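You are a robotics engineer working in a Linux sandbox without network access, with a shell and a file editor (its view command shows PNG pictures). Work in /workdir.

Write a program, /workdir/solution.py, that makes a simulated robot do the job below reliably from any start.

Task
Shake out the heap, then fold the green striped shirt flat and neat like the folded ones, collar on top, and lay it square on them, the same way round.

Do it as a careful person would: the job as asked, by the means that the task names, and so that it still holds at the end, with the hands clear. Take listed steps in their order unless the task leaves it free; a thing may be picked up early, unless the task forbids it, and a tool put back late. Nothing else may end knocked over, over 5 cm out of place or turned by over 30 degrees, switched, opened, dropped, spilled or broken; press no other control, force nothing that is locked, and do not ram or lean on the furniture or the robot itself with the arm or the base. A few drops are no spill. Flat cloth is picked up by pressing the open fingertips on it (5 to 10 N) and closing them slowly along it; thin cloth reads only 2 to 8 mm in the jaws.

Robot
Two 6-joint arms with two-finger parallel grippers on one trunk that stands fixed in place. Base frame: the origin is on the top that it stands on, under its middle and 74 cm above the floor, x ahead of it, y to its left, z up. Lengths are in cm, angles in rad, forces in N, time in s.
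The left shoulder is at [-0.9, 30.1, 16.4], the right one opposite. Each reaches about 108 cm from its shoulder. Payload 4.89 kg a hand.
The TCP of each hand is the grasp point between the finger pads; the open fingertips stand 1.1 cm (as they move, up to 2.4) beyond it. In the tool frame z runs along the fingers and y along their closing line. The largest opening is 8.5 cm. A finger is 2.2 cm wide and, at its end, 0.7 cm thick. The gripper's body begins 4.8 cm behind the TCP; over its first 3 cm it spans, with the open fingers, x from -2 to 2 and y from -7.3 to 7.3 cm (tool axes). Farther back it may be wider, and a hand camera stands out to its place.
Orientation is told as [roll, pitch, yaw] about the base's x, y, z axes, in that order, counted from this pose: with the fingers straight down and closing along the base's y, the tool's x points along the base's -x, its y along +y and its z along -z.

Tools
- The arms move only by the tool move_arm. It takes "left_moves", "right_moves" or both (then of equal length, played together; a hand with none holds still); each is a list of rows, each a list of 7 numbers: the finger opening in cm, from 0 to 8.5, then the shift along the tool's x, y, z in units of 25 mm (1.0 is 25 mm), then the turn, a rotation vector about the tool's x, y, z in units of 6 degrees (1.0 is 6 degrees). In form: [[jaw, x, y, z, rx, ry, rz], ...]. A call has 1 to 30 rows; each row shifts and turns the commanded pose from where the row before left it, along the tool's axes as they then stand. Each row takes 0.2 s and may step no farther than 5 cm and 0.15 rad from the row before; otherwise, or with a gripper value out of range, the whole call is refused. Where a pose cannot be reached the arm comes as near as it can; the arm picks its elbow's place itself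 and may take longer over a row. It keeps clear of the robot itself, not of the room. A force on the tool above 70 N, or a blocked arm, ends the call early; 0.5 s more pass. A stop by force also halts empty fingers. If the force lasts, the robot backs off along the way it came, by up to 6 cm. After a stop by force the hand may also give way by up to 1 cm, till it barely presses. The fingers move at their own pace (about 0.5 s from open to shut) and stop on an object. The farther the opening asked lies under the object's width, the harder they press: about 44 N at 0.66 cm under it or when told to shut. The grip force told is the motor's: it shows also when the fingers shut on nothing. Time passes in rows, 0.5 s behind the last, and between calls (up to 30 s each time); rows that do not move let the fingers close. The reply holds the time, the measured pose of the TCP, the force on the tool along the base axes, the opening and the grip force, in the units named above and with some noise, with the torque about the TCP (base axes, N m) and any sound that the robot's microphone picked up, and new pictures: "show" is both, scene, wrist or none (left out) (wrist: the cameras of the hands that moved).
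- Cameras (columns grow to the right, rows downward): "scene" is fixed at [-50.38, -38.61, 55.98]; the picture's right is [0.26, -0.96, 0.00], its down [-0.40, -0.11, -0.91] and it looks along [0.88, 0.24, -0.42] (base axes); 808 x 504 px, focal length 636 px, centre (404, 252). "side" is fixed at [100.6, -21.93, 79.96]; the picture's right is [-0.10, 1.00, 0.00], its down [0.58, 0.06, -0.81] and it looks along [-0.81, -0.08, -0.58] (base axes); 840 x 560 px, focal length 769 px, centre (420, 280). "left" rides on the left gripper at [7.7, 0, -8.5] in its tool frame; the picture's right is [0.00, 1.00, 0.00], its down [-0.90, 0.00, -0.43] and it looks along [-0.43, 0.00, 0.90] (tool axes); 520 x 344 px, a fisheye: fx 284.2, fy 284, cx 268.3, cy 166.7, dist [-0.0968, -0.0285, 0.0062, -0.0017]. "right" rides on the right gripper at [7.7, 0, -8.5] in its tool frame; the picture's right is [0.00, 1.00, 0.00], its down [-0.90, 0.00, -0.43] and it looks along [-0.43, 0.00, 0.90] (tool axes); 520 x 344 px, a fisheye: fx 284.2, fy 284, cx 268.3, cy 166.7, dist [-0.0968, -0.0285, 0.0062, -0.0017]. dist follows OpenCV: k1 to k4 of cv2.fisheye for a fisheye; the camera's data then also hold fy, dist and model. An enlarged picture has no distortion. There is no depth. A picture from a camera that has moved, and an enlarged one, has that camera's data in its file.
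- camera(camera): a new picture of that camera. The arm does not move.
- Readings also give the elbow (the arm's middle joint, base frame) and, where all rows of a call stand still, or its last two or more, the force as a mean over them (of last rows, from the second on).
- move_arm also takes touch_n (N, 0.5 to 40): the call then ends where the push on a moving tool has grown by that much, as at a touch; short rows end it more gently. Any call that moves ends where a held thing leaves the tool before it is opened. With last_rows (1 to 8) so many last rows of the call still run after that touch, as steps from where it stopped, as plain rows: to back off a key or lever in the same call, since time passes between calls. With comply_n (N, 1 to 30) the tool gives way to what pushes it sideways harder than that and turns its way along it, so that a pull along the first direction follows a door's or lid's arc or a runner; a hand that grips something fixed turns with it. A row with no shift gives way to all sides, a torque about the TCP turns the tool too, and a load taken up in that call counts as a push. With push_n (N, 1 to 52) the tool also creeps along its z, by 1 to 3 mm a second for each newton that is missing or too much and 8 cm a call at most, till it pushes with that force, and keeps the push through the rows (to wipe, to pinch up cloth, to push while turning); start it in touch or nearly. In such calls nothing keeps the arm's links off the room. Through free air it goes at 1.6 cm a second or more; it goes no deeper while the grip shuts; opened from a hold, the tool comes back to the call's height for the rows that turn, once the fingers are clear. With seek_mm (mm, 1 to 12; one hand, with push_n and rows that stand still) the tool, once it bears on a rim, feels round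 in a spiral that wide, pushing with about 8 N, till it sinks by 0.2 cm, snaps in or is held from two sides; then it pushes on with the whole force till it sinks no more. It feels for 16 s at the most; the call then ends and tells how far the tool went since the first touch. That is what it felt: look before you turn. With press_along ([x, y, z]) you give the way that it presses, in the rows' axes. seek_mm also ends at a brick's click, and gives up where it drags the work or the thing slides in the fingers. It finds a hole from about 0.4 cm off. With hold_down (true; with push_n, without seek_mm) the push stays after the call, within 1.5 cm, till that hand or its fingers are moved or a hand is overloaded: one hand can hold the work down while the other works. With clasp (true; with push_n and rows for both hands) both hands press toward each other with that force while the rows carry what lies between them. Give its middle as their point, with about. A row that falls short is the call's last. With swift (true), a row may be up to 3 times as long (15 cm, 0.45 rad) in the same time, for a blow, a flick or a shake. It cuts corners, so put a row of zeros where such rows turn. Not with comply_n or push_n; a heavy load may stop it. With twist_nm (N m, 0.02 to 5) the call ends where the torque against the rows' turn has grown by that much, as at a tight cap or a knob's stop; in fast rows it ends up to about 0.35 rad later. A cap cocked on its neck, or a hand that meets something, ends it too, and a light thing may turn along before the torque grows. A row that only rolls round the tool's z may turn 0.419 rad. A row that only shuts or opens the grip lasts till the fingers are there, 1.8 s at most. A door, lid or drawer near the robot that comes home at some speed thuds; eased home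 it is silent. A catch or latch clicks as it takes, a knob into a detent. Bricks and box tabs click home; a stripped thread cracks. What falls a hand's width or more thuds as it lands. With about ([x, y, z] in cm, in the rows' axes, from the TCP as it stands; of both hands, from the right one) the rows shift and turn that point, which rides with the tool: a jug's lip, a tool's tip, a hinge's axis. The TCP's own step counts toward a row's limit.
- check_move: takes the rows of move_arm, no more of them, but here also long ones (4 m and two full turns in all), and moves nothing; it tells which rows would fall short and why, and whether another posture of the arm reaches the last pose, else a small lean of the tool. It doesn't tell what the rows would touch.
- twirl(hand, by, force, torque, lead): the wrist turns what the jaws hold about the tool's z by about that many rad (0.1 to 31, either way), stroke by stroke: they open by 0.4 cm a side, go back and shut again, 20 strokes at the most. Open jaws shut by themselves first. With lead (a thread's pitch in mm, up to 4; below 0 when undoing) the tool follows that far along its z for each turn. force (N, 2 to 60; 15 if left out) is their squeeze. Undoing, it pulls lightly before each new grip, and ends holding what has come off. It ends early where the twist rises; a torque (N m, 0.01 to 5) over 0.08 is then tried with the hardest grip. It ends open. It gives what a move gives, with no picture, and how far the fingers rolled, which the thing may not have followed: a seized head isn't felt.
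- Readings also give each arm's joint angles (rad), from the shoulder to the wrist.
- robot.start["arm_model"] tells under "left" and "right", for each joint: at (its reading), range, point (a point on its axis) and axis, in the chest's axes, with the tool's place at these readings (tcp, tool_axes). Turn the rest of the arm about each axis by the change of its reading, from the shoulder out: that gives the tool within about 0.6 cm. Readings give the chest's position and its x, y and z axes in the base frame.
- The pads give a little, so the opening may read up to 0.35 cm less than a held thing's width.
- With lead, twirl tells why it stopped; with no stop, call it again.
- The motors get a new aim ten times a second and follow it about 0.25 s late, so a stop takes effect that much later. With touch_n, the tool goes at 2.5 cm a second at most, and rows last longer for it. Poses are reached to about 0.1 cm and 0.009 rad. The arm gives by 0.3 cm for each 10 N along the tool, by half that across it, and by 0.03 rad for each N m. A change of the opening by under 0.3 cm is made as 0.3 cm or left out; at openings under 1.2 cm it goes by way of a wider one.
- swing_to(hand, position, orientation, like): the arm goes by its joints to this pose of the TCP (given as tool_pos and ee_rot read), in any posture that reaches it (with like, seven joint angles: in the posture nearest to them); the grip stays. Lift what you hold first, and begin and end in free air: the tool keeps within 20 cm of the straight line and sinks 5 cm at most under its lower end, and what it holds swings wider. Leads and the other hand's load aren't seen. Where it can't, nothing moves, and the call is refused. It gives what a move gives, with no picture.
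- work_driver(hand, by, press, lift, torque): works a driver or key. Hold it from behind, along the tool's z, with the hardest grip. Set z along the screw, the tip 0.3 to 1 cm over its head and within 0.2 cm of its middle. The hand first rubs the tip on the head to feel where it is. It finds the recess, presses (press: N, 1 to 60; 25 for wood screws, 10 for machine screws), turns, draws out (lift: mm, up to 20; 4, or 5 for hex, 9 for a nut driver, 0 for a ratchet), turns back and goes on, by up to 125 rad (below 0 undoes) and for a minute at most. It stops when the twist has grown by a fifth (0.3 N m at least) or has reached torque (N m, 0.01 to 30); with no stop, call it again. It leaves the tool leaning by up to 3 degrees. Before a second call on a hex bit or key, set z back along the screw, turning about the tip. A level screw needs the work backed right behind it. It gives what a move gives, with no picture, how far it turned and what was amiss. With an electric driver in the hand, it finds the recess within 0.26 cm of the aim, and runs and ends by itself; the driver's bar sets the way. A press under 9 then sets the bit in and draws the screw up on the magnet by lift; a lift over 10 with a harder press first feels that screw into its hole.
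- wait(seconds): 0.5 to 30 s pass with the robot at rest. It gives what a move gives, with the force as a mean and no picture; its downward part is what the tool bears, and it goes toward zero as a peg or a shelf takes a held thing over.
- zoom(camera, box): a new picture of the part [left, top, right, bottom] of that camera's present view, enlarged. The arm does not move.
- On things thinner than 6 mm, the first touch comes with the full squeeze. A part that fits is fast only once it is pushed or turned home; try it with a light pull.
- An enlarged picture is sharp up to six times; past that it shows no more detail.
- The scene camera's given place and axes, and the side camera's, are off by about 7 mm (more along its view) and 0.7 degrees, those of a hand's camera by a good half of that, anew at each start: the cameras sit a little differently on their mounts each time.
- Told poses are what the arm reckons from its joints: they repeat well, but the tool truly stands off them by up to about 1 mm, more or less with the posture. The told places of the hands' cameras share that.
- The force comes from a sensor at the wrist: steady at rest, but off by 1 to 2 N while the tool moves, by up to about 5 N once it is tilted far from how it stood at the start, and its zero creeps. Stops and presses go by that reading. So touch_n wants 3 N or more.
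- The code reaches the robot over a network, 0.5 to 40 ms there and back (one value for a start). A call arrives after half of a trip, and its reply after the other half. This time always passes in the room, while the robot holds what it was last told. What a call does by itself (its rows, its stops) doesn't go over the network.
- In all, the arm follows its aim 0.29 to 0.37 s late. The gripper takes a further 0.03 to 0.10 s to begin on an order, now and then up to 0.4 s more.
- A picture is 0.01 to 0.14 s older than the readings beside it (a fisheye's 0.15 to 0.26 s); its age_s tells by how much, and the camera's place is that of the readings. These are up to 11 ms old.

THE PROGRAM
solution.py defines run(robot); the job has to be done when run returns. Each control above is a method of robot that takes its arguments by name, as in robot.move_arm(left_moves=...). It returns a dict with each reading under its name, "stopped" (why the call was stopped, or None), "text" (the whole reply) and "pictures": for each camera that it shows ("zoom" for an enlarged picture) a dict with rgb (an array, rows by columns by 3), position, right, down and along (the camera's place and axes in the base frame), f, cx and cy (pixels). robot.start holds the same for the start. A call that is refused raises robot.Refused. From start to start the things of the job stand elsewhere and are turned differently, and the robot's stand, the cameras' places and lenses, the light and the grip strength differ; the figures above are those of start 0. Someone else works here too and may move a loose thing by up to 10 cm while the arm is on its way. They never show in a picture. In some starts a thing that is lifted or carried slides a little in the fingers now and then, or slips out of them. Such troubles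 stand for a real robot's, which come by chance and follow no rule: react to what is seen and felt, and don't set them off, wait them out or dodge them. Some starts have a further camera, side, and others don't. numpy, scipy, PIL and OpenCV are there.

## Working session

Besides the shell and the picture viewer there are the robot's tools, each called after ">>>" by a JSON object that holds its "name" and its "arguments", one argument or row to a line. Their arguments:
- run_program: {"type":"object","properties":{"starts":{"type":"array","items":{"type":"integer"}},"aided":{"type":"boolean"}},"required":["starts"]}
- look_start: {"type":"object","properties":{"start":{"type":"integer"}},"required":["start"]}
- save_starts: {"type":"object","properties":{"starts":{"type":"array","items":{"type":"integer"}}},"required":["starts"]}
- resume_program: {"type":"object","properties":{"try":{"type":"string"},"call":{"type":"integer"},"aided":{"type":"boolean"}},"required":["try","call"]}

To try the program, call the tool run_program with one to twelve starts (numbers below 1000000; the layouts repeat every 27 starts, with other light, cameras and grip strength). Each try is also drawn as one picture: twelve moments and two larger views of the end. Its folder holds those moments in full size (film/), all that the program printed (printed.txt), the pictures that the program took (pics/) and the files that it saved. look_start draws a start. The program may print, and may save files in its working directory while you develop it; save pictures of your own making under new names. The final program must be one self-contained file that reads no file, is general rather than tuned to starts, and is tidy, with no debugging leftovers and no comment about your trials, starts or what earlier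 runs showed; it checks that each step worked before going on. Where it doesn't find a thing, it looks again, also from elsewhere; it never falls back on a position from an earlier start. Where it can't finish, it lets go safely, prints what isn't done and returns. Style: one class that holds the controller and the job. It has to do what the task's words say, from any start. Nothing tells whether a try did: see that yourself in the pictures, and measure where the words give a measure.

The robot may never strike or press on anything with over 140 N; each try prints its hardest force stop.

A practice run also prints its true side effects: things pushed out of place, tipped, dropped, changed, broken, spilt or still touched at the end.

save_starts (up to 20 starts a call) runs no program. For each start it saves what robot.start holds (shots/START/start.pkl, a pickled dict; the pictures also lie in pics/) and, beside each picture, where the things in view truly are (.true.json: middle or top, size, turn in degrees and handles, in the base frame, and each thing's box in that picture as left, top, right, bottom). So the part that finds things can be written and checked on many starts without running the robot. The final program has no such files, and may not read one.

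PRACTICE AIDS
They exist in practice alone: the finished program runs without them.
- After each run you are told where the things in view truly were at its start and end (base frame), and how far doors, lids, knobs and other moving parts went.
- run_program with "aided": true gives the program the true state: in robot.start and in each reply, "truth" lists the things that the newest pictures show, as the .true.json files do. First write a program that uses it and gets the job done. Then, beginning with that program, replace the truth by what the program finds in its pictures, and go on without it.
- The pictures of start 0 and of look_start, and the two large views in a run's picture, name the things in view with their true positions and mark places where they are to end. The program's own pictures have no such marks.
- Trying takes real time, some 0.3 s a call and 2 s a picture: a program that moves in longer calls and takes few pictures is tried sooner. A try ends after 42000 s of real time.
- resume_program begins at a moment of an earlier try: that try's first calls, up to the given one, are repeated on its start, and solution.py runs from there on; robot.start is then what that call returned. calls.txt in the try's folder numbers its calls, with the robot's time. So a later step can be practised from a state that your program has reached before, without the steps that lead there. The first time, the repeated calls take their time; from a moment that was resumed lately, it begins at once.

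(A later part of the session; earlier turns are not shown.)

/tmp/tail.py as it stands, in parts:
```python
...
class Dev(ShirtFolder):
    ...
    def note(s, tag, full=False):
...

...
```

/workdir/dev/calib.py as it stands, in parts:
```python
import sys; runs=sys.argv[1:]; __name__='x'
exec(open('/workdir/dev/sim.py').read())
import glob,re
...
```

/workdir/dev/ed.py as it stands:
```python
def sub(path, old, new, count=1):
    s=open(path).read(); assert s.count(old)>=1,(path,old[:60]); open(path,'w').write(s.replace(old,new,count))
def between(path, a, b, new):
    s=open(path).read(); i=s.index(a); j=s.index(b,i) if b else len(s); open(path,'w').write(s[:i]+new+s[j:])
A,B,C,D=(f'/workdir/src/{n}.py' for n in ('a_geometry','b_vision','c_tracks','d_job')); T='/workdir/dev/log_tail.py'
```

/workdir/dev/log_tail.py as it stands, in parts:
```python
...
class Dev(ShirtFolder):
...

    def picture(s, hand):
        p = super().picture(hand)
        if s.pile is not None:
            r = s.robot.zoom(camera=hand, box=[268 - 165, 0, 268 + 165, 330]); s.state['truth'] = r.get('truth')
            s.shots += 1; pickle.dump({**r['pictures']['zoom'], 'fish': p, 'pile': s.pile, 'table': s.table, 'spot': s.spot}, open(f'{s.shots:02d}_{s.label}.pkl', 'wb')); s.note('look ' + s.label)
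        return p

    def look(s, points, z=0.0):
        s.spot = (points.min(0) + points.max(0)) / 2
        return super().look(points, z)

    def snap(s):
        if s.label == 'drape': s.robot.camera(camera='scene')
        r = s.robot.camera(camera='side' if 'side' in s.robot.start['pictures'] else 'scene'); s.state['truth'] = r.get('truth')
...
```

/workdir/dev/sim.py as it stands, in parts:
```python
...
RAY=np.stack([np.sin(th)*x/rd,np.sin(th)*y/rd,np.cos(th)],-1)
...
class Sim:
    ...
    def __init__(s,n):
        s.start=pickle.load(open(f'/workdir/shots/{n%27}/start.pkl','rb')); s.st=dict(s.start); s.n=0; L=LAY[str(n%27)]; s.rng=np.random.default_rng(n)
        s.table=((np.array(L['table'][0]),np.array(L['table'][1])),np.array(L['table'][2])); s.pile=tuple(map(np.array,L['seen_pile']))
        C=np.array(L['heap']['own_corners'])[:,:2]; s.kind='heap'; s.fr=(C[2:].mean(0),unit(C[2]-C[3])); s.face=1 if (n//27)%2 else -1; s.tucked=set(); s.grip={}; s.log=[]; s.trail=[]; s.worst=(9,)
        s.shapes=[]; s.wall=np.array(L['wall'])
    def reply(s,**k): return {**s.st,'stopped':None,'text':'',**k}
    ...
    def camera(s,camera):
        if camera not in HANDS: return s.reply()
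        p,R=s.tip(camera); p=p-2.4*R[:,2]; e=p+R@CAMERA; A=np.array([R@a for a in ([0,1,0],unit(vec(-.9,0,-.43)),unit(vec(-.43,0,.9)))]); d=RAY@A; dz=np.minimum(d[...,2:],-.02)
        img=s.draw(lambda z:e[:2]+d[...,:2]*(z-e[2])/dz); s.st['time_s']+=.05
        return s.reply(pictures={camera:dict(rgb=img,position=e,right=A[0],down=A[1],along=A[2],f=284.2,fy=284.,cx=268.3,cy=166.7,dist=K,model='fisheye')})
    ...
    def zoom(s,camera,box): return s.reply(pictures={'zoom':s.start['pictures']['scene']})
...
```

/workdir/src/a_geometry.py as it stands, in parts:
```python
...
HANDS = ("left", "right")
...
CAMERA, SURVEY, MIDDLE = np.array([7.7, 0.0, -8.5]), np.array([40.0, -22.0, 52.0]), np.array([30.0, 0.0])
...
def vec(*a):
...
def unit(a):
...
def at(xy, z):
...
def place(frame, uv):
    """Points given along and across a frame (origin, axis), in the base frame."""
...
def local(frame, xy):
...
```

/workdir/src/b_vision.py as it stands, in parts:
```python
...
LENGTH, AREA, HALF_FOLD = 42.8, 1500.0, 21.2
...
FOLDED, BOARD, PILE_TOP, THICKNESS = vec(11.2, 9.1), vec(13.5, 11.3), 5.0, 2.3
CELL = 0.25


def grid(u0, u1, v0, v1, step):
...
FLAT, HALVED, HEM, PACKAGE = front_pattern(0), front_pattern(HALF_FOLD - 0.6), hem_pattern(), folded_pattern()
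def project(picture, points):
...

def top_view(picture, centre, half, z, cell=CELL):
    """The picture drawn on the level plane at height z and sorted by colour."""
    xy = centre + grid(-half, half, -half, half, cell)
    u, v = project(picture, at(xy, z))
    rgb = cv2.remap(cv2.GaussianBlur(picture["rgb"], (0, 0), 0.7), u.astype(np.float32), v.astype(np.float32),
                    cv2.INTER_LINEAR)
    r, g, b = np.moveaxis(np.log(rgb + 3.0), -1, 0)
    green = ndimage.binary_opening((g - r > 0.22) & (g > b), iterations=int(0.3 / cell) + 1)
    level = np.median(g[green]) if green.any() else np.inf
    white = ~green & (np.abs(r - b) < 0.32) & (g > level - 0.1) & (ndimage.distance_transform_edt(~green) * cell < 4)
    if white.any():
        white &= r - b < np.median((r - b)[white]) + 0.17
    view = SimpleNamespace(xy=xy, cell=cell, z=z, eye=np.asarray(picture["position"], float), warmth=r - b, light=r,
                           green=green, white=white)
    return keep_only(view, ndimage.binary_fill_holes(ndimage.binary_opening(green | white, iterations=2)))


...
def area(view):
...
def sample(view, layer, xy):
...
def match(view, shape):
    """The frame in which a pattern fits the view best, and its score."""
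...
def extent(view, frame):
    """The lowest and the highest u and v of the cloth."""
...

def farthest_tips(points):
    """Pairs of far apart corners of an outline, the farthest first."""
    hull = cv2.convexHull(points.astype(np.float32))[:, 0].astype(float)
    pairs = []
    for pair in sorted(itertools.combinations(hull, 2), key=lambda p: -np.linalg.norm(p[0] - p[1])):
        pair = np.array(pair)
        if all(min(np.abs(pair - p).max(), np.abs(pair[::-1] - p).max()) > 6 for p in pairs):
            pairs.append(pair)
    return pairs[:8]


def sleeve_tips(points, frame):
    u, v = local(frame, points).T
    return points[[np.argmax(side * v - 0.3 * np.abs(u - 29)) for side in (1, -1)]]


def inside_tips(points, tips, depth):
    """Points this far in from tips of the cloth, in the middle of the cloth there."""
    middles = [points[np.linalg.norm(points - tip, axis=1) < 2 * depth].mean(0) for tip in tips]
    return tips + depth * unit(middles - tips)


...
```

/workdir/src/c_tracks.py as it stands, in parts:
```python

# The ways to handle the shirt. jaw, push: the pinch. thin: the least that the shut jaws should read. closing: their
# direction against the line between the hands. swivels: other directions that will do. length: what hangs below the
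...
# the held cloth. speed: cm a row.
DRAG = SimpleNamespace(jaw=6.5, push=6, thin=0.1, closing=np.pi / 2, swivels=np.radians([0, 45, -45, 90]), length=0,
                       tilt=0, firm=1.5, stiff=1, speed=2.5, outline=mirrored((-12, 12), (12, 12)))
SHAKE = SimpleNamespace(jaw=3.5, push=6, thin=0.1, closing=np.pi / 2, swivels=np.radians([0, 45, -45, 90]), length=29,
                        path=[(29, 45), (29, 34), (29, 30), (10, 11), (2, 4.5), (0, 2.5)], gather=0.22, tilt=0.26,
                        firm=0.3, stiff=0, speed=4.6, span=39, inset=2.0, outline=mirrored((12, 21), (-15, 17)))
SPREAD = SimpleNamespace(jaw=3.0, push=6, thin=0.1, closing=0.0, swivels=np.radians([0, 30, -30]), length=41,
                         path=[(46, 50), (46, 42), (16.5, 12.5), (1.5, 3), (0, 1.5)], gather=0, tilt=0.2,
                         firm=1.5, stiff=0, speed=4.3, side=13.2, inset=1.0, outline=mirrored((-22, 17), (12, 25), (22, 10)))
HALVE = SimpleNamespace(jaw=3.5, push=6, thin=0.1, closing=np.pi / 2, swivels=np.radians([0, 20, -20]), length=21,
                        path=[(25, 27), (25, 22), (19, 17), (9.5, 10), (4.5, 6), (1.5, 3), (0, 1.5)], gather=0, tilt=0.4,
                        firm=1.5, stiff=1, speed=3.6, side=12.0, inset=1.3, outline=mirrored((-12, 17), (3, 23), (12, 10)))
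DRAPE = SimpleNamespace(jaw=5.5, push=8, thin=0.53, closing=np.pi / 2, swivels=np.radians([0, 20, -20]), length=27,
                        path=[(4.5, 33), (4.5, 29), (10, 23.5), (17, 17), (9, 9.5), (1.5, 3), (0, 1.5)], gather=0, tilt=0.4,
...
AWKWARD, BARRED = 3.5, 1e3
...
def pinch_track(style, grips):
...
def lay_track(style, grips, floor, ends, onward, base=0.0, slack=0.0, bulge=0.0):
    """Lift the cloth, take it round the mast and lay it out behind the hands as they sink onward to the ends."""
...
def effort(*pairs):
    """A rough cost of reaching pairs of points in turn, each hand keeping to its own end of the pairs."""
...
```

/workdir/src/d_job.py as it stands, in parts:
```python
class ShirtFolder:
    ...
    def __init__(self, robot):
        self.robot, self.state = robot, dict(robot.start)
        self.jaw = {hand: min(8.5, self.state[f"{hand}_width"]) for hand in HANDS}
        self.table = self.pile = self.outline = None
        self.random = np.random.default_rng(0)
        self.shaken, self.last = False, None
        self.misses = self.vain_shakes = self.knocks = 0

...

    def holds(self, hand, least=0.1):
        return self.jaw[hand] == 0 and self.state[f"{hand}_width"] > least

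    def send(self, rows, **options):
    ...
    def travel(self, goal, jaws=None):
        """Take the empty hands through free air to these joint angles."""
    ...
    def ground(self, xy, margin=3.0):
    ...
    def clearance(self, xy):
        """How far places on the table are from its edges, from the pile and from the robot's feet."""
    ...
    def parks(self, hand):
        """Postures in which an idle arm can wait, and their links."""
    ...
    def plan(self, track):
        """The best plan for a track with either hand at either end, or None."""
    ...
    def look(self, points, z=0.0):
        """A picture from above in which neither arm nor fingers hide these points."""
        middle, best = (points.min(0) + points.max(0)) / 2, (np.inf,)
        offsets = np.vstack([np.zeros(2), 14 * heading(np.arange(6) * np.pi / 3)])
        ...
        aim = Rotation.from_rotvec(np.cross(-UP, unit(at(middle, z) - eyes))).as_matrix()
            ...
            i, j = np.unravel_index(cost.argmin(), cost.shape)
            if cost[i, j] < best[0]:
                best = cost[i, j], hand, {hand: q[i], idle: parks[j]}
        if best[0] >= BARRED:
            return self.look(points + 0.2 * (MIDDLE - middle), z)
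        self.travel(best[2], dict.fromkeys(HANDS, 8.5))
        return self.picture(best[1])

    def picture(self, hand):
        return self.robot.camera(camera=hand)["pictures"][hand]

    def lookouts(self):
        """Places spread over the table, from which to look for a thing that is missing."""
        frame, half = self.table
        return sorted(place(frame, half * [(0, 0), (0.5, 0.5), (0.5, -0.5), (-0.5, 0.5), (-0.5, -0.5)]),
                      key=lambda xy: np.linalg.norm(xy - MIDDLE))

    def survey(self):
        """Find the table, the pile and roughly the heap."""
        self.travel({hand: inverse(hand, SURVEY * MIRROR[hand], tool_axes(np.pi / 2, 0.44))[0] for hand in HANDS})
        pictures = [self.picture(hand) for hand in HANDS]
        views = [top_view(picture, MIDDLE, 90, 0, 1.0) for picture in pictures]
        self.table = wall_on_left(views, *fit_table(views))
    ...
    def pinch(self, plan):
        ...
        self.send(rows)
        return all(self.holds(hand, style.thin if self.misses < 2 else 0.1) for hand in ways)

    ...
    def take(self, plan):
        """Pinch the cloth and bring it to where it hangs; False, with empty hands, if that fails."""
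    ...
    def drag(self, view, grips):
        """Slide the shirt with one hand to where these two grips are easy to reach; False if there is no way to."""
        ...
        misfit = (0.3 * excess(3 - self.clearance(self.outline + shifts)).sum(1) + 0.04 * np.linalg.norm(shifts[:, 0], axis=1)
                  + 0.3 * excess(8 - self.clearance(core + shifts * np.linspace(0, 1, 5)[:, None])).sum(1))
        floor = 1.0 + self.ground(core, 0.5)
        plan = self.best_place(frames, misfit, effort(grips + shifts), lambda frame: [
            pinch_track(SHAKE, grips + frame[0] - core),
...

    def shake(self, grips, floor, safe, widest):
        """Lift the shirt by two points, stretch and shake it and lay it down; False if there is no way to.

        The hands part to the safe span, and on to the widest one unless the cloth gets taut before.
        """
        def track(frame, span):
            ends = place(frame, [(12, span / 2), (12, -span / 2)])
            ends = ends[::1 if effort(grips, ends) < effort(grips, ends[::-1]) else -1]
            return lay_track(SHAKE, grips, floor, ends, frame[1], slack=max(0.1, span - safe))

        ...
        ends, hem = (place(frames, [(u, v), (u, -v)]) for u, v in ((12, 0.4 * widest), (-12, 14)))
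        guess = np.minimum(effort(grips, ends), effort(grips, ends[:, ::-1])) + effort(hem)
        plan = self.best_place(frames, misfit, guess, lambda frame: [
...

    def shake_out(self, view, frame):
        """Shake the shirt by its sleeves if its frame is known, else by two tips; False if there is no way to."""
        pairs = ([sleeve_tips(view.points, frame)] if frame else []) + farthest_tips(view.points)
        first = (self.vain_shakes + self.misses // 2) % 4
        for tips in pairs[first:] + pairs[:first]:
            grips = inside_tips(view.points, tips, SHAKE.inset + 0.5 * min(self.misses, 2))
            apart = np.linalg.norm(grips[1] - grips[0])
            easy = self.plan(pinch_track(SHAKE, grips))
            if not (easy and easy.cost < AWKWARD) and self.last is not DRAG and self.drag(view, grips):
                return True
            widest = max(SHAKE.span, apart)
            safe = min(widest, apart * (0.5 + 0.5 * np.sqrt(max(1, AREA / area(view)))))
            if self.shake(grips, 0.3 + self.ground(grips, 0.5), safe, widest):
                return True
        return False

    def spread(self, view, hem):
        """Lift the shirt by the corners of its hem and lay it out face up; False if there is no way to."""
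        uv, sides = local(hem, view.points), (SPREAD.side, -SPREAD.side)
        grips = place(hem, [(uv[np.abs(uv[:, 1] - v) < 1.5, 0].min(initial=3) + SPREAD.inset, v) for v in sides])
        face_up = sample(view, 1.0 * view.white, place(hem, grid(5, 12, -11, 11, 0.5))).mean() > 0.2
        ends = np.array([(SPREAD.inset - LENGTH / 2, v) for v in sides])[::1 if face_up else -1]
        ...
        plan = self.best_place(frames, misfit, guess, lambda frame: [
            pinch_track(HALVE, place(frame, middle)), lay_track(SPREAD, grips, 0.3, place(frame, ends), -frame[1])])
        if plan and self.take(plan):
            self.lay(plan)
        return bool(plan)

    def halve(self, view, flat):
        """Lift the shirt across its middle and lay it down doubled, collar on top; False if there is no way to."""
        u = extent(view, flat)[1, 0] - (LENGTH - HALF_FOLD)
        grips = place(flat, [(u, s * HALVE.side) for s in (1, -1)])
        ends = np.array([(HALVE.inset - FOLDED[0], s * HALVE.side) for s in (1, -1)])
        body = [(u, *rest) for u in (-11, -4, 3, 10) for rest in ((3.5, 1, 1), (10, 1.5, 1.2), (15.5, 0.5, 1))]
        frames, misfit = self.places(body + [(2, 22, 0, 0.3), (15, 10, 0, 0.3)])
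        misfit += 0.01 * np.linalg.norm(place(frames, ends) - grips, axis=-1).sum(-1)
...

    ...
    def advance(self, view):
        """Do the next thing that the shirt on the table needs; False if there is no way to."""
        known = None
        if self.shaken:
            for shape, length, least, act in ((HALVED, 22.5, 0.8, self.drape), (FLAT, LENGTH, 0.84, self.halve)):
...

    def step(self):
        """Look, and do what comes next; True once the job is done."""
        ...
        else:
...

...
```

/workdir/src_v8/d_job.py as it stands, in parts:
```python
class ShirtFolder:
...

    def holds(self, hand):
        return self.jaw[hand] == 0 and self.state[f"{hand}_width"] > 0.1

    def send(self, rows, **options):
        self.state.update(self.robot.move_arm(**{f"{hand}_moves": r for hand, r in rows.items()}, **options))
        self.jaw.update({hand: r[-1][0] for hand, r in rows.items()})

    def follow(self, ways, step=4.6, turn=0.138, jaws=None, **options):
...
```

View /tmp/b.jpg

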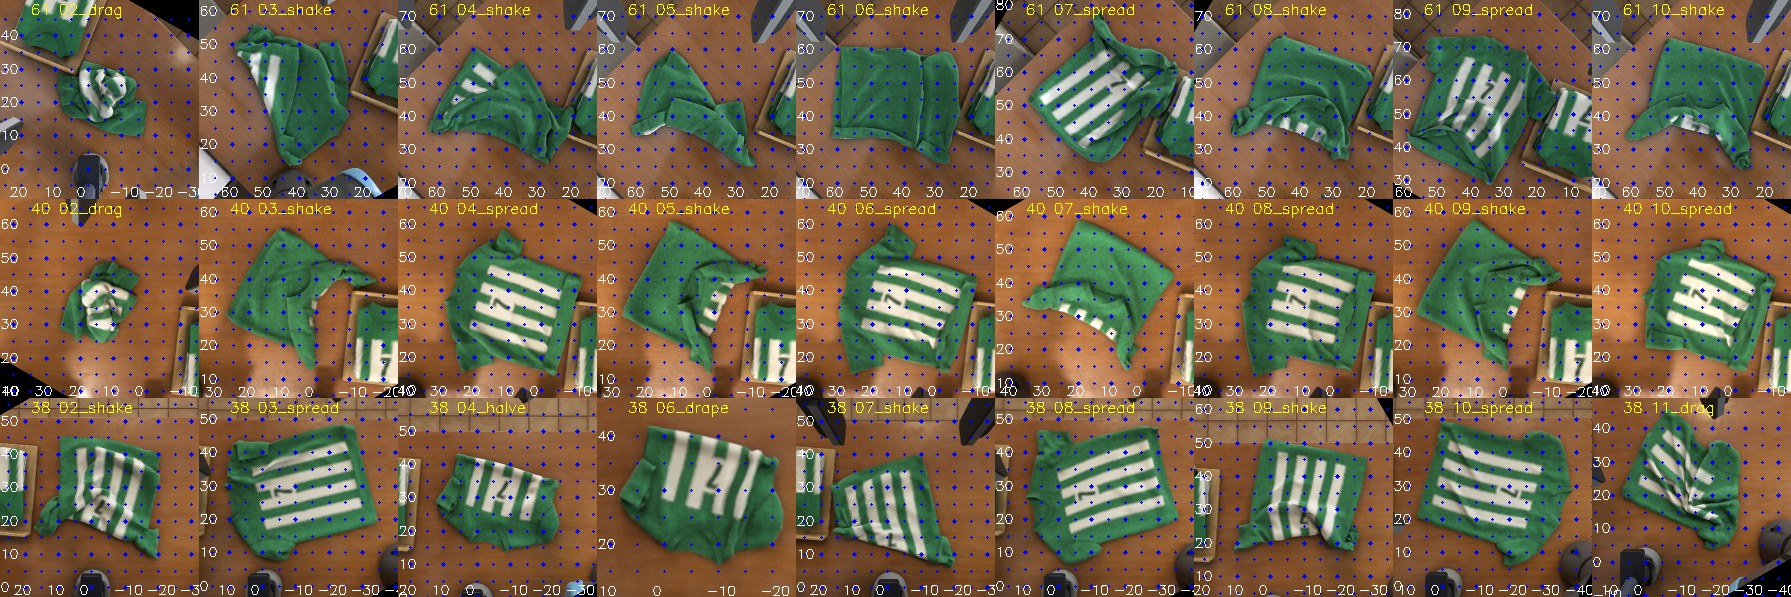

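```bash
cd /workdir; cp -r src src_022; cat > /tmp/e.py <<'EOF'
exec(open('dev/ed.py').read())
# styles
sub(C,"thin: the least that the shut jaws should read.","thin: the least that the shut jaws should hold.")
sub(C,"DRAG = SimpleNamespace(jaw=6.5, push=6, thin=0.1,","DRAG = SimpleNamespace(jaw=6.5, push=6, thin=0,")
sub(C,"jaw=3.5, push=6, thin=0.1,","jaw=3.5, push=6, thin=0,",2); sub(C,"jaw=3.0, push=6, thin=0.1,","jaw=3.0, push=6, thin=0,")
sub(C,"thin=0.53","thin=0.64")
sub(C,"path=[(29, 45), (29, 34), (29, 30), (10, 11), (2, 4.5), (0, 2.5)]","path=[(35, 45), (35, 35), (24, 27), (9, 11), (2, 4.5), (0, 2.5)]")
sub(C,"path=[(25, 27), (25, 22), (19, 17), (9.5, 10), (4.5, 6), (1.5, 3), (0, 1.5)]","path=[(31, 27), (31, 22.5), (20, 17), (9, 10.3), (4.3, 6), (1.5, 3), (0, 1.5)]")
# calibration
sub(B,"def top_view(",'''def tilted(picture, tilt):
    """The picture with its camera turned about its own right and down axes."""
    names = ("right", "down", "along")
    axes = np.array([picture[name] for name in names])
    return {**picture, **dict(zip(names, Rotation.from_rotvec(tilt @ axes[:2]).apply(axes)))}


def mount_error(pictures, points):
    """The tilt at which two pictures from one place, turned against each other, show the same cloth at these points."""
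    rows = np.array([project(picture, points)[1] for picture in pictures])
    points = points[((rows > 10) & (rows < FINGER_ROW)).all(0)]
    colours = [np.moveaxis(np.log(picture["rgb"] + 3.0), -1, 0) for picture in pictures]
    greens = [ndimage.gaussian_filter(np.clip(4 * (g - np.maximum(r, b)) - 0.3, 0, 1), 1.5) for r, g, b in colours]

    def shown(tilt):
        return [ndimage.map_coordinates(green, project(tilted(picture, tilt), points)[::-1], order=1, mode="nearest")
                for picture, green in zip(pictures, greens)]

    tilt = optimize.minimize(lambda tilt: np.abs(np.subtract(*shown(tilt))).mean() + 2 * tilt @ tilt, np.zeros(2),
                             method="Nelder-Mead", options=dict(initial_simplex=0.01 * np.eye(3, 2), xatol=2e-4)).x
    first, second = shown(tilt)
    trusted = first.std() > 0.15 and np.abs(first - second).mean() < 0.15 * first.std() and np.linalg.norm(tilt) < 0.04
    return tilt if trusted else None


def top_view(''')
sub(B,"CELL = 0.25\n","CELL, FINGER_ROW = 0.25, 210\n")
sub(D,"        self.table = self.pile = self.outline = None\n","        self.table = self.pile = self.outline = None\n        self.tilt = dict.fromkeys(HANDS)\n")
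sub(D,"self.misses = self.vain_shakes = self.knocks = 0","self.misses = self.vain_shakes = self.spreads = self.knocks = 0")
between(D,"            if cost[i, j] < best[0]:\n","    def lookouts",'''            if cost[i, j] < best[0]:
                steps = np.arange(2, 11)
                turns = i - i % 12 + (i + steps) % 12
                k = turns[(cost[turns, j] + 5 * np.cos(steps * np.pi / 6)).argmin()]
                best = cost[i, j], hand, [{hand: q[n], idle: parks[j]} for n in (k, i) if cost[n, j] < BARRED]
        if best[0] >= BARRED:
            return self.look(points + 0.2 * (MIDDLE - middle), z)
        # At a camera's first use, a second picture with the hand turned round tells how it sits on its mount.
        _, hand, postures = best
        pictures = []
        for posture in postures if self.tilt[hand] is None else postures[-1:]:
            self.travel(posture, dict.fromkeys(HANDS, 8.5))
            pictures.append(self.picture(hand))
        if len(pictures) == 2:
            self.tilt[hand] = mount_error(pictures, at(middle + grid(-26, 26, -26, 26, 0.4), z).reshape(-1, 3))
        return pictures[-1] if self.tilt[hand] is None else tilted(pictures[-1], self.tilt[hand])

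    def picture(self, hand):
        return self.robot.camera(camera=hand)["pictures"][hand]

''')
# pinch test
sub(D,'''    def holds(self, hand, least=0.1):
        return self.jaw[hand] == 0 and self.state[f"{hand}_width"] > least
''','''    def holds(self, hand):
        return self.jaw[hand] == 0 and self.state[f"{hand}_width"] > 0.1

    def thickness(self, hand):
        """How thick the held cloth would be without the squeeze."""
        return self.state[f"{hand}_width"] + 0.006 * self.state[f"{hand}_grasp_force"]
''')
sub(D,"return all(self.holds(hand, style.thin if self.misses < 2 else 0.1) for hand in ways)","return all(self.holds(hand) and (self.thickness(hand) > style.thin or self.misses > 1) for hand in ways)")
# drag
sub(D,'''self.clearance(core + shifts * np.linspace(0, 1, 5)[:, None])).sum(1))
''','''self.clearance(core + shifts * np.linspace(0, 1, 5)[:, None])).sum(1)
                  + 0.15 * np.abs(shifts[:, 0] @ unit(grips[1] - grips[0])))
''')
sub(D,"if not (easy and easy.cost < AWKWARD) and self.last","awkward = not easy or easy.cost > AWKWARD * (3 if self.shaken else 1)\n            if awkward and self.last")
# shake: keep the face up where it is known
sub(D,"def shake(self, grips, floor, safe, widest):","def shake(self, grips, floor, safe, widest, orders=(1, -1)):")
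sub(D,'''        The hands part to the safe span, and on to the widest one unless the cloth gets taut before.
''','''        The hands part to the safe span, and on to the widest one unless the cloth gets taut before. In order 1, the
        first grip ends on the left of the way they go.
''')
sub(D,'''            ends = ends[::1 if effort(grips, ends) < effort(grips, ends[::-1]) else -1]
''','''            ends = min((ends[::order] for order in orders), key=lambda ends: effort(grips, ends))
''')
sub(D,"guess = np.minimum(effort(grips, ends), effort(grips, ends[:, ::-1])) + effort(hem)","guess = np.min([effort(grips, ends[:, ::order]) for order in orders], 0) + effort(hem)")
between(D,"    def shake_out(","    def spread(",'''    def shake_out(self, view, frame):
        """Shake the shirt by its sleeves if its frame is known, else by two tips; False if there is no way to."""
        pairs = [(tips, (1, -1)) for tips in farthest_tips(view.points)]
        if frame:
            # Laid with its front up, the hem does not curl under.
            pairs[:0] = [(sleeve_tips(view.points, frame), orders) for orders in ((1,), (-1,))[::face(view, frame)]]
        first = (self.vain_shakes + self.misses // 2) % 4
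        for tips, orders in pairs[first:] + pairs[:first]:
            grips = inside_tips(view.points, tips, SHAKE.inset + 0.5 * min(self.misses, 2))
            apart = np.linalg.norm(grips[1] - grips[0])
            easy = self.plan(pinch_track(SHAKE, grips))
            awkward = not easy or easy.cost > AWKWARD * (3 if self.shaken else 1)
            if awkward and self.last is not DRAG and self.drag(view, grips):
                return True
            widest = max(SHAKE.span, apart)
            safe = min(widest, apart * (0.5 + 0.5 * np.sqrt(max(1, AREA / area(view)))))
            if self.shake(grips, 0.3 + self.ground(grips, 0.5), safe, widest, orders):
                return True
        return False

''')
sub(B,"def farthest_tips(",'''def face(view, frame):
    """1 if the shirt shows the stripes of its front in this frame, else -1."""
    return 1 if sample(view, 1.0 * view.white, place(frame, grid(5, 30, -11, 11, 0.5))).mean() > 0.12 else -1


def farthest_tips(''')
# halve
sub(D,"u = extent(view, flat)[1, 0] - (LENGTH - HALF_FOLD)\n        grips = place(flat, [(u, s * HALVE.side) for s in (1, -1)])","grips = place(flat, [(extent(view, flat)[1, 0] / 2, s * HALVE.side) for s in (1, -1)])")
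sub(D,"(15, 10, 0, 0.3)","(17, 10, 0, 0.3)")
sub(D,'''lay_track(SPREAD, grips, 0.3, place(frame, ends), -frame[1])])
        if plan and self.take(plan):
''','''lay_track(SPREAD, grips, 0.3, place(frame, ends), -frame[1])])
        if plan and self.take(plan):
            self.spreads += 1
''')
between(D,"        known = None\n","    def step(",'''        known, again = None, False
        if self.shaken:
            lenience = 0.02 * np.clip(self.spreads - 3, 0, 4)
            for shape, length, least, act in ((HALVED, 22.3, 0.86, self.drape), (FLAT, LENGTH, 0.84, self.halve)):
                frame, score = match(view, shape)
                if score > 0.7 and abs(np.ptp(extent(view, frame)[:, 0]) - length) < 2.3:
                    known, again = frame, shape is FLAT and self.spreads % 2
                    if score > least - lenience and act(view, frame):
                        return True
            hem, score = match(view, HEM)
            if score > 0.93:
                known, self.vain_shakes = known or hem, 0
                if (again or self.last is not SPREAD) and self.spread(view, hem):
                    return True
        return self.shake_out(view, known)

''')
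EOF
python /tmp/e.py; grep -n "face_up" src/d_job.py; cat dev/mockall.sh; grep -E "seen|cost" runs/022_start51/log.txt runs/022_start38/log.txt runs/022_start40/log.txt | cut -d'|' -f1 | cut -c6-170
```

```text
538:        face_up = sample(view, 1.0 * view.white, place(hem, grid(5, 12, -11, 11, 0.5))).mean() > 0.2
539:        ends = np.array([(SPREAD.inset - LENGTH / 2, v) for v in sides])[::1 if face_up else -1]
cd /workdir; cat dev/v0.py dev/log_tail.py > /tmp/tail0.py; TAIL=/tmp/tail0.py TB=${TB:-200} OMP_NUM_THREADS=1 python dev/sim.py "$@" | grep -v "^The shirt lies" | tail -${TL:-60}; bash dev/costs.sh "$@"; grep -H -E "RELEASE|inspect False" $(for n in "$@"; do echo /tmp/mock_start$n/log.txt; done) | cut -c1-400 | head
022_start51/log.txt:[drag cost 0.1 left sw0 [0 0]/[0 0]] t=6 r=27 
022_start51/log.txt:[seen halved 0.20/0.39 area 318  u [19.5 40.3]] t=23 r=682 
022_start51/log.txt:[shake cost 2.4 left sw0 [0 0]/[ 0 15] right sw0 [0 0]/[-45   0]] t=23 r=684 
022_start51/log.txt:[seen halved 0.58/0.62 area 880 [None, [-15.6, 15.7], [-15.4, 15.7]] u [ 6.3 36.8]] t=51 r=1545 
022_start51/log.txt:[spread cost 4.6 left sw0 [-15   0]/[-15   0] right sw0 [0 0]/[-15   0]] t=51 r=1547 
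022_start51/log.txt:[seen flat 0.91/0.78 area 1311 [[-15.3, 14.9], [-15.7, 15.3], [-15.8, 17.4]] u [ 0.5 42.9]] t=83 r=2099 
022_start51/log.txt:[halve cost 3.8 right sw0 [0 0]/[ 0 30] left sw0 [0 0]/[ 15 -14]] t=83 r=2107 
022_start51/log.txt:[seen halved 0.44/0.90 area 739 [None, [-16.1, 15.9], [-20.8, 19.8]] u [21.8 43.3]] t=121 r=2542 
022_start51/log.txt:[drape cost 7.6 left sw0 [15  0]/[15 29] right sw0 [0 0]/[ 0 30]] t=124 r=2556 
022_start51/log.txt:[seen halved 0.41/0.83 area 704 [None, [-16.1, 12.8], [-21.3, 16.9]] u [21.5 43.3]] t=143 r=2795 
022_start51/log.txt:[drape cost 2.9 left sw0 [15  0]/[15 29] right sw0 [0 0]/[ 0 30]] t=147 r=2812 
022_start38/log.txt:[shake cost 1.7 left sw0 [0 0]/[-15 -14] right sw0 [-15   0]/[30 13]] t=6 r=31 
022_start38/log.txt:[seen halved 0.46/0.54 area 849  u [ 5.9 37.1]] t=37 r=961 
022_start38/log.txt:[spread cost 1.4 right sw0 [0 0]/[-15  29] left sw0 [0 0]/[-15   0]] t=37 r=965 
022_start38/log.txt:[seen flat 0.88/0.73 area 1304 [[-15.1, 16.0], [-14.9, 15.9], [-17.7, 18.7]] u [ 0.3 41.8]] t=72 r=1632 
022_start38/log.txt:[halve cost 4.1 right sw20 [-14   5]/[ -5 -14] left sw0 [0 0]/[  0 -15]] t=72 r=1639 
022_start38/log.txt:[seen halved 0.51/0.88 area 747 [None, [-15.6, 15.5], [-18.2, 18.8]] u [19.4 43.5]] t=103 r=2137 
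022_start38/log.txt:[drape cost 3.5 right sw0 [15  0]/[30 26] left sw0 [0 0]/[15 29]] t=107 r=2155 
022_start38/log.txt:[seen halved 0.41/0.68 area 684 [None, [-15.7, 12.3], [-17.6, 16.4]] u [19.1 43.5]] t=125 r=2361 
022_start38/log.txt:[shake cost 3.4 left sw0 [0 0]/[-15   0] right sw0 [30  0]/[ 15 -14]] t=125 r=2364 
022_start38/log.txt:[seen halved 0.53/0.59 area 749  u [ 7.3 40.3]] t=156 r=2965 
022_start38/log.txt:[spread cost 1.8 right sw0 [0 0]/[-15  29] left sw0 [0 0]/[-15   0]] t=156 r=2968 
022_start38/log.txt:[seen flat 0.79/0.63 area 1314 [[-14.3, 15.6], [-15.2, 15.4], [-22.1, 18.7]] u [ 0.5 42.5]] t=185 r=3361 
022_start38/log.txt:[shake cost 3.4 right sw0 [-30   0]/[-15 -14] left sw0 [0 0]/[ 0 15]] t=185 r=3365 
022_start38/log.txt:[seen halved 0.55/0.61 area 893 [[13.5, 17.9], [-15.9, 15.4], [-16.1, 15.3]] u [ 3.6 37.1]] t=216 r=3986 
022_start38/log.txt:[spread cost 4.0 right sw0 [0 0]/[-15   0] left sw0 [0 0]/[-15   0]] t=216 r=3989 
022_start38/log.txt:[seen flat 0.80/0.72 area 1333 [[-14.6, 15.7], [-15.7, 15.5], [-19.9, 19.7]] u [ 1.  42.4]] t=249 r=4362 
022_start38/log.txt:[drag cost 0.0 left sw0 [0 0]/[0 0]] t=249 r=4364 
022_start38/log.txt:[seen halved 0.34/0.43 area 896  u [ 5.9 41.3]] t=271 r=4547 
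022_start38/log.txt:[shake cost 6.8 right sw0 [0 0]/[15 29] left sw0 [30  0]/[ 30 -13]] t=271 r=4565 
022_start40/log.txt:[drag cost 0.0 right sw0 [0 0]/[0 0]] t=6 r=30 
022_start40/log.txt:[seen halved 0.22/0.43 area 360  u [21.  40.3]] t=24 r=744 
022_start40/log.txt:[shake cost 1.4 left sw0 [-15   0]/[-15   0] right sw0 [0 0]/[  0 -15]] t=24 r=745 
022_start40/log.txt:[seen halved 0.27/0.48 area 783  u [20.2 52.9]] t=53 r=1564 
022_start40/log.txt:[spread cost 1.9 right sw0 [0 0]/[15  0] left sw0 [-15   0]/[  0 -15]] t=53 r=1571 
022_start40/log.txt:[seen halved 0.72/0.77 area 1173 [[5.4, 14.6], [-15.2, 18.0], [-17.3, 19.1]] u [ 4.6 41.7]] t=91 r=2114 
022_start40/log.txt:[shake cost 2.3 right sw0 [-15   0]/[-15 -14] left sw0 [0 0]/[  0 -15]] t=91 r=2117 
022_start40/log.txt:[seen halved 0.29/0.58 area 868  u [20.3 53. ]] t=125 r=2652 
022_start40/log.txt:[spread cost 1.7 right sw0 [0 0]/[15  0] left sw0 [0 0]/[  0 -15]] t=125 r=2659 
022_start40/log.txt:[seen halved 0.70/0.75 area 1211 [[-12.6, 13.2], [-18.0, 16.3], [-16.7, 22.7]] u [ 3.4 41. ]] t=160 r=3095 
022_start40/log.txt:[shake cost 4.0 left sw0 [-30   0]/[0 0] right sw0 [0 0]/[15  0]] t=160 r=3098 
022_start40/log.txt:[seen halved 0.28/0.56 area 894  u [20.5 53.6]] t=194 r=3625 
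022_start40/log.txt:[spread cost 1.6 right sw0 [0 0]/[15  0] left sw0 [0 0]/[  0 -15]] t=194 r=3630 
022_start40/log.txt:[seen halved 0.65/0.76 area 1160 [None, [-13.5, 16.6], [-17.9, 23.7]] u [ 5.1 41.2]] t=230 r=4138 
022_start40/log.txt:[shake cost 2.4 right sw0 [-15   0]/[-15 -14] left sw0 [0 0]/[  0 -15]] t=230 r=4141 
022_start40/log.txt:[seen halved 0.28/0.54 area 882  u [20.9 55.2]] t=263 r=4475 
022_start40/log.txt:[spread cost 1.5 right sw0 [0 0]/[15  0] left sw0 [0 0]/[  0 -15]] t=263 r=4482 
022_start40/log.txt:[seen halved 0.63/0.75 area 1049 [None, [-14.1, 16.4], [-12.0, 19.9]] u [ 5.7 41.3]] t=300 r=4864 
022_start40/log.txt:[shake cost 1.9 left sw0 [0 0]/[ 15 -57] right sw0 [0 0]/[ 0 15]] t=300 r=4866 
```

```bash
cd /workdir; cat > /tmp/e.py <<'EOF'
exec(open('dev/ed.py').read())
between(B,"def face(","def farthest_tips(",'''def face(view, frame):
    """-1 if the shirt shows its plain back above the hem, else 1."""
    return -1 if sample(view, view.tone + 0.6 * view.mask, place(frame, grid(5, 12, -11, 11, 0.5))).sum() < 0 else 1


''')
between(B,"def sleeve_tips(","def inside_tips(",'''def sleeve_tips(view, frame):
    """The ends of the sleeves; with the front up and the collar ahead, the first one lies on the left."""
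    u, v = local(frame, view.points).T
    return view.points[[np.argmax(side * v - 0.3 * np.abs(u - 29)) for side in (1, -1)[::face(view, frame)]]]


''')
sub(D,"def shake(self, grips, floor, safe, widest, orders=(1, -1)):","def shake(self, grips, floor, safe, widest, front_up=False):")
sub(D,''' In order 1, the
        first grip ends on the left of the way they go.
''',''' For front_up, the
        first grip is to end on the left if it can: laid on its face, the shirt tends to curl its hem under.
''')
sub(D,'''            ends = min((ends[::order] for order in orders), key=lambda ends: effort(grips, ends))
''','''            ends = ends[::1 if effort(grips, ends) < effort(grips, ends[::-1]) + 4 * front_up else -1]
''')
sub(D,"guess = np.min([effort(grips, ends[:, ::order]) for order in orders], 0) + effort(hem)","guess = np.minimum(effort(grips, ends), effort(grips, ends[:, ::-1]) + 4 * front_up) + effort(hem)")
between(D,"        pairs = [(tips, (1, -1))","        first = (self.vain","        pairs = ([sleeve_tips(view, frame)] if frame else []) + farthest_tips(view.points)\n")
sub(D,"for tips, orders in pairs","for tips in pairs")
sub(D,"safe, widest, orders):","safe, widest, bool(frame)):")
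between(D,"        face_up = sample(","        ends = np.array([(SPREAD","")
sub(D,"[::1 if face_up else -1]","[::face(view, hem)]")
# dev: mount error in the mock, log of the calibration
S='/workdir/dev/sim.py'
sub(S,"d=RAY@A; dz","s.err=np.random.default_rng(s.seed+len(camera)).normal(0,.008,2); d=RAY@Rotation.from_rotvec(s.err@A[:2]).apply(A); dz")
sub(S,"s.shapes=[];","s.seed=n; s.shapes=[];")
sub(T,'''    def picture(s, hand):
        p = super().picture(hand)
        if s.pile is not None:
            r = s.robot.zoom(camera=hand, box=[268 - 165, 0, 268 + 165, 330]); s.state['truth'] = r.get('truth')
            s.shots += 1; pickle.dump({**r['pictures']['zoom'], 'fish': p, 'pile': s.pile, 'table': s.table, 'spot': s.spot}, open(f'{s.shots:02d}_{s.label}.pkl', 'wb')); s.note('look ' + s.label)
        return p

    def look(s, points, z=0.0):
        s.spot = (points.min(0) + points.max(0)) / 2
        return super().look(points, z)
''','''    def picture(s, hand):
        s.eye = hand; s.raw = getattr(s, 'raw', [])[-1:] + [super().picture(hand)]
        return s.raw[-1]

    def look(s, points, z=0.0):
        s.spot, old = (points.min(0) + points.max(0)) / 2, dict(s.tilt)
        p = super().look(points, z); hand = s.eye
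        r = s.robot.zoom(camera=hand, box=[268 - 165, 0, 268 + 165, 330]); s.state['truth'] = r.get('truth'); zoom = r['pictures']['zoom']
        if old[hand] is None: s.note(f"tilt {hand} {None if s.tilt[hand] is None else (1000 * s.tilt[hand]).round(1)} {(1000 * getattr(s.robot, 'err', vec(0))).round(1)}")
        if s.tilt[hand] is not None: zoom = {**zoom, **{k: Rotation.from_rotvec(s.tilt[hand] @ np.array([s.raw[-1]['right'], s.raw[-1]['down']])).apply(zoom[k]) for k in ('right', 'down', 'along')}}
        s.shots += 1; pickle.dump({**zoom, 'fish': p, 'pile': s.pile, 'table': s.table, 'spot': s.spot, 'raw': s.raw if old[hand] is None else None, 'z': z}, open(f'{s.shots:02d}_{s.label}.pkl', 'wb')); s.note('look ' + s.label)
        return p
''')
EOF
python /tmp/e.py; cat dev/v0.py; cat dev/costs.sh; time bash dev/mockall.sh $(seq 0 26); grep -h tilt /tmp/mock_start*/log.txt | cut -c1-60 | head -70
```

```text
VARIANTS={}
for n in "$@"; do echo -n "$n: "; grep -E " cost " /tmp/mock_start$n/log.txt | sed -E 's/\] t=.*//; s/^\[//; s/ cost//; s/left/L/g; s/right/R/g; s/ +/ /g; s/\[ /[/g; s/ sw0//g; s/\/\[[^]]*\]//g' | tr '\n' '|'; echo; done
Still running in the background as job /tmp/bash_jobs.1000/4bcf9828f6a6 (pid 10808).
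```

```bash
sleep 20; cat /tmp/bash_jobs.1000/4bcf9828f6a6/stdout | tail -5; ls -d /tmp/mock_start*/log.txt | wc -l; ps aux | grep sim.py | head; tail -5 /tmp/mock_start0/log.txt | cut -c1-200; uptime; nproc
```

```text
VARIANTS={}
for n in "$@"; do echo -n "$n: "; grep -E " cost " /tmp/mock_start$n/log.txt | sed -E 's/\] t=.*//; s/^\[//; s/ cost//; s/left/L/g; s/right/R/g; s/ +/ /g; s/\[ /[/g; s/ sw0//g; s/\/\[[^]]*\]//g' | tr '\n' '|'; echo; done
31
agent    10990  0.0  0.0   4320  2692 ?        S    06:31   0:00 grep sim.py
[shut True] t=503 r=130 l:[34.5 54.6  3.6] w=0.6 g=0 F=[0 0 0] r:[29.5 31.2  3.4] w=0.6 g=0 F=[0 0 0] 
[stretch] t=508 r=130 l:[52.7 68.5 47.3] w=0.6 g=0 F=[0 0 0] r:[61.4 29.7 46.7] w=0.6 g=0 F=[0 0 0] 
[hang] t=510 r=130 l:[52.7 68.5 47.3] w=0.6 g=0 F=[0 0 0] r:[61.4 29.7 46.7] w=0.6 g=0 F=[0 0 0] 
[laid] t=514 r=130 l:[20.7 54.4  4.1] w=0.6 g=0 F=[0 0 0] r:[27.9 25.9  4.8] w=0.6 g=0 F=[0 0 0] 
[free] t=515 r=130 
 06:31:39 up 18:40,  0 users,  load average: 2.50, 1.97, 1.10
2
```

```bash
kill -- -$(cat /tmp/bash_jobs.1000/4bcf9828f6a6/pid); cut -d'|' -f1 /tmp/mock_start0/log.txt | grep -E "cost|seen|SHORT|shut|RELEASE|inspect|tilt" | cut -c1-150 | head -40
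```

```text
[tilt right None [ -6.4 -10.6]] t=5 r=1 
[drag cost 0.0 left sw0 [0 0]/[0 0]] t=5 r=2 
[shut True] t=14 r=3 l:[ 12.8 -16.2   3.5] w=0.6 g=0 F=[0 0 0] r:[41.9 -7.1 43.3] w=8.5 g=0 F=[0 0 0] 
[tilt left [-5.2 -1.5] [-5.2 -1.4]] t=29 r=3 
[seen halved 0.17/0.27 area 200  u [21.3 36.4]] t=29 r=4 
[shake cost 10.1 left sw45 [ 11 -11]/[-39  22] right sw-45 [21 21]/[-11  11]] t=29 r=9 
[shut True] t=37 r=9 l:[19.9  1.2  3.4] w=0.6 g=0 F=[0 0 0] r:[ 19.3 -14.4   3.7] w=0.6 g=0 F=[0 0 0] 
[seen halved 0.73/0.74 area 920 [None, [-23.0, 23.0], [-16.0, 16.0]] u [21.4 49.4]] t=54 r=10 
[spread cost 1.8 right sw0 [0 0]/[-15   0] left sw0 [0 0]/[-15   0]] t=54 r=12 
[shut True] t=61 r=12 l:[49.  56.3  3.3] w=0.6 g=0 F=[0 0 0] r:[49.  32.2  3.3] w=0.6 g=0 F=[0 0 0] 
[seen flat 0.98/0.83 area 1457 [[-15.9, 15.2], [-15.9, 15.9], [-23.5, 23.3]] u [ 0.2 41.9]] t=77 r=13 
[halve cost 3.3 right sw0 [0 0]/[-15 -43] left sw0 [0 0]/[  0 -15]] t=77 r=15 
[shut True] t=84 r=15 l:[61.6 46.   3.3] w=0.6 g=0 F=[0 0 0] r:[44.6 29.   3.3] w=0.6 g=0 F=[0 0 0] 
[seen halved 0.51/0.99 area 829 [None, [-16.0, 16.0], [-23.5, 23.5]] u [20.6 42.4]] t=96 r=16 
[drape cost 1.1 right sw0 [15  0]/[ 15 -14] left sw0 [0 0]/[  0 -15]] t=98 r=18 
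[shut False] t=106 r=18 l:[44.2 47.1  3.2] w=0.6 g=0 F=[0 0 0] r:[44.2 31.3  3.4] w=0.6 g=0 F=[0 0 0] 
[seen halved 0.22/0.42 area 550  u [23.6 52. ]] t=112 r=19 
[shake cost 2.9 left sw0 [0 0]/[-45  21] right sw0 [0 0]/[-15   0]] t=112 r=22 
[shut True] t=120 r=22 l:[35.7 50.4  3.2] w=0.6 g=0 F=[0 0 0] r:[52.5 29.3  3.2] w=0.6 g=0 F=[0 0 0] 
[seen halved 0.21/0.42 area 520  u [24.7 51.5]] t=134 r=23 
[shake cost 13.6 left sw45 [ 21 -21]/[-11 -11] right sw0 [30  0]/[15 43]] t=134 r=39 
[shut True] t=142 r=39 l:[41.1 35.2  3.7] w=0.6 g=0 F=[0 0 0] r:[18.8 49.5  3.4] w=0.6 g=0 F=[0 0 0] 
[seen halved 0.21/0.42 area 517  u [24.2 51.8]] t=159 r=40 
[drag cost 0.0 left sw0 [0 0]/[0 0]] t=159 r=41 
[shut True] t=166 r=41 l:[62.8 37.   3.5] w=0.6 g=0 F=[0 0 0] r:[41.9 -7.1 43.3] w=8.5 g=0 F=[0 0 0] 
[seen halved 0.22/0.42 area 548  u [23.5 52. ]] t=173 r=43 
[shake cost 7.1 right sw45 [-11  11]/[ -5 -52] left sw0 [0 0]/[ 30 -26]] t=173 r=44 
[shut True] t=180 r=45 l:[54.1 39.6  3.3] w=0.6 g=0 F=[0 0 0] r:[71.1 25.9  3.4] w=0.6 g=0 F=[0 0 0] 
[seen halved 0.22/0.42 area 552  u [23.4 52.1]] t=196 r=46 
[shake cost 7.5 left sw45 [-21  21]/[-39  22] right sw0 [0 0]/[-30   0]] t=196 r=50 
[shut True] t=204 r=50 l:[25.3 52.8  3.7] w=0.6 g=0 F=[0 0 0] r:[37.4 32.5  3.3] w=0.6 g=0 F=[0 0 0] 
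[seen halved 0.22/0.42 area 553  u [23.5 52. ]] t=219 r=51 
[drag cost 2.3 left sw0 [-30   0]/[-15   0]] t=219 r=52 
[shut True] t=226 r=52 l:[28.5 46.8  3.8] w=0.6 g=0 F=[0 0 0] r:[41.9 -7.1 43.3] w=8.5 g=0 F=[0 0 0] 
[seen halved 0.22/0.42 area 553  u [23.9 52.6]] t=232 r=54 
[shake cost 3.6 left sw0 [-15   0]/[-45  21] right sw0 [0 0]/[-15   0]] t=232 r=56 
[shut True] t=240 r=56 l:[42.4 53.8  3.4] w=0.6 g=0 F=[0 0 0] r:[31.  28.5  3.3] w=0.6 g=0 F=[0 0 0] 
[seen halved 0.21/0.42 area 520  u [24.  51.7]] t=255 r=57 
[shake cost 12.2 left sw45 [ 21 -21]/[-11 -11] right sw0 [30  0]/[15 43]] t=255 r=73 
[shut True] t=264 r=73 l:[40.9 35.8  3.7] w=0.6 g=0 F=[0 0 0] r:[18.6 50.1  3.4] w=0.6 g=0 F=[0 0 0] 
```

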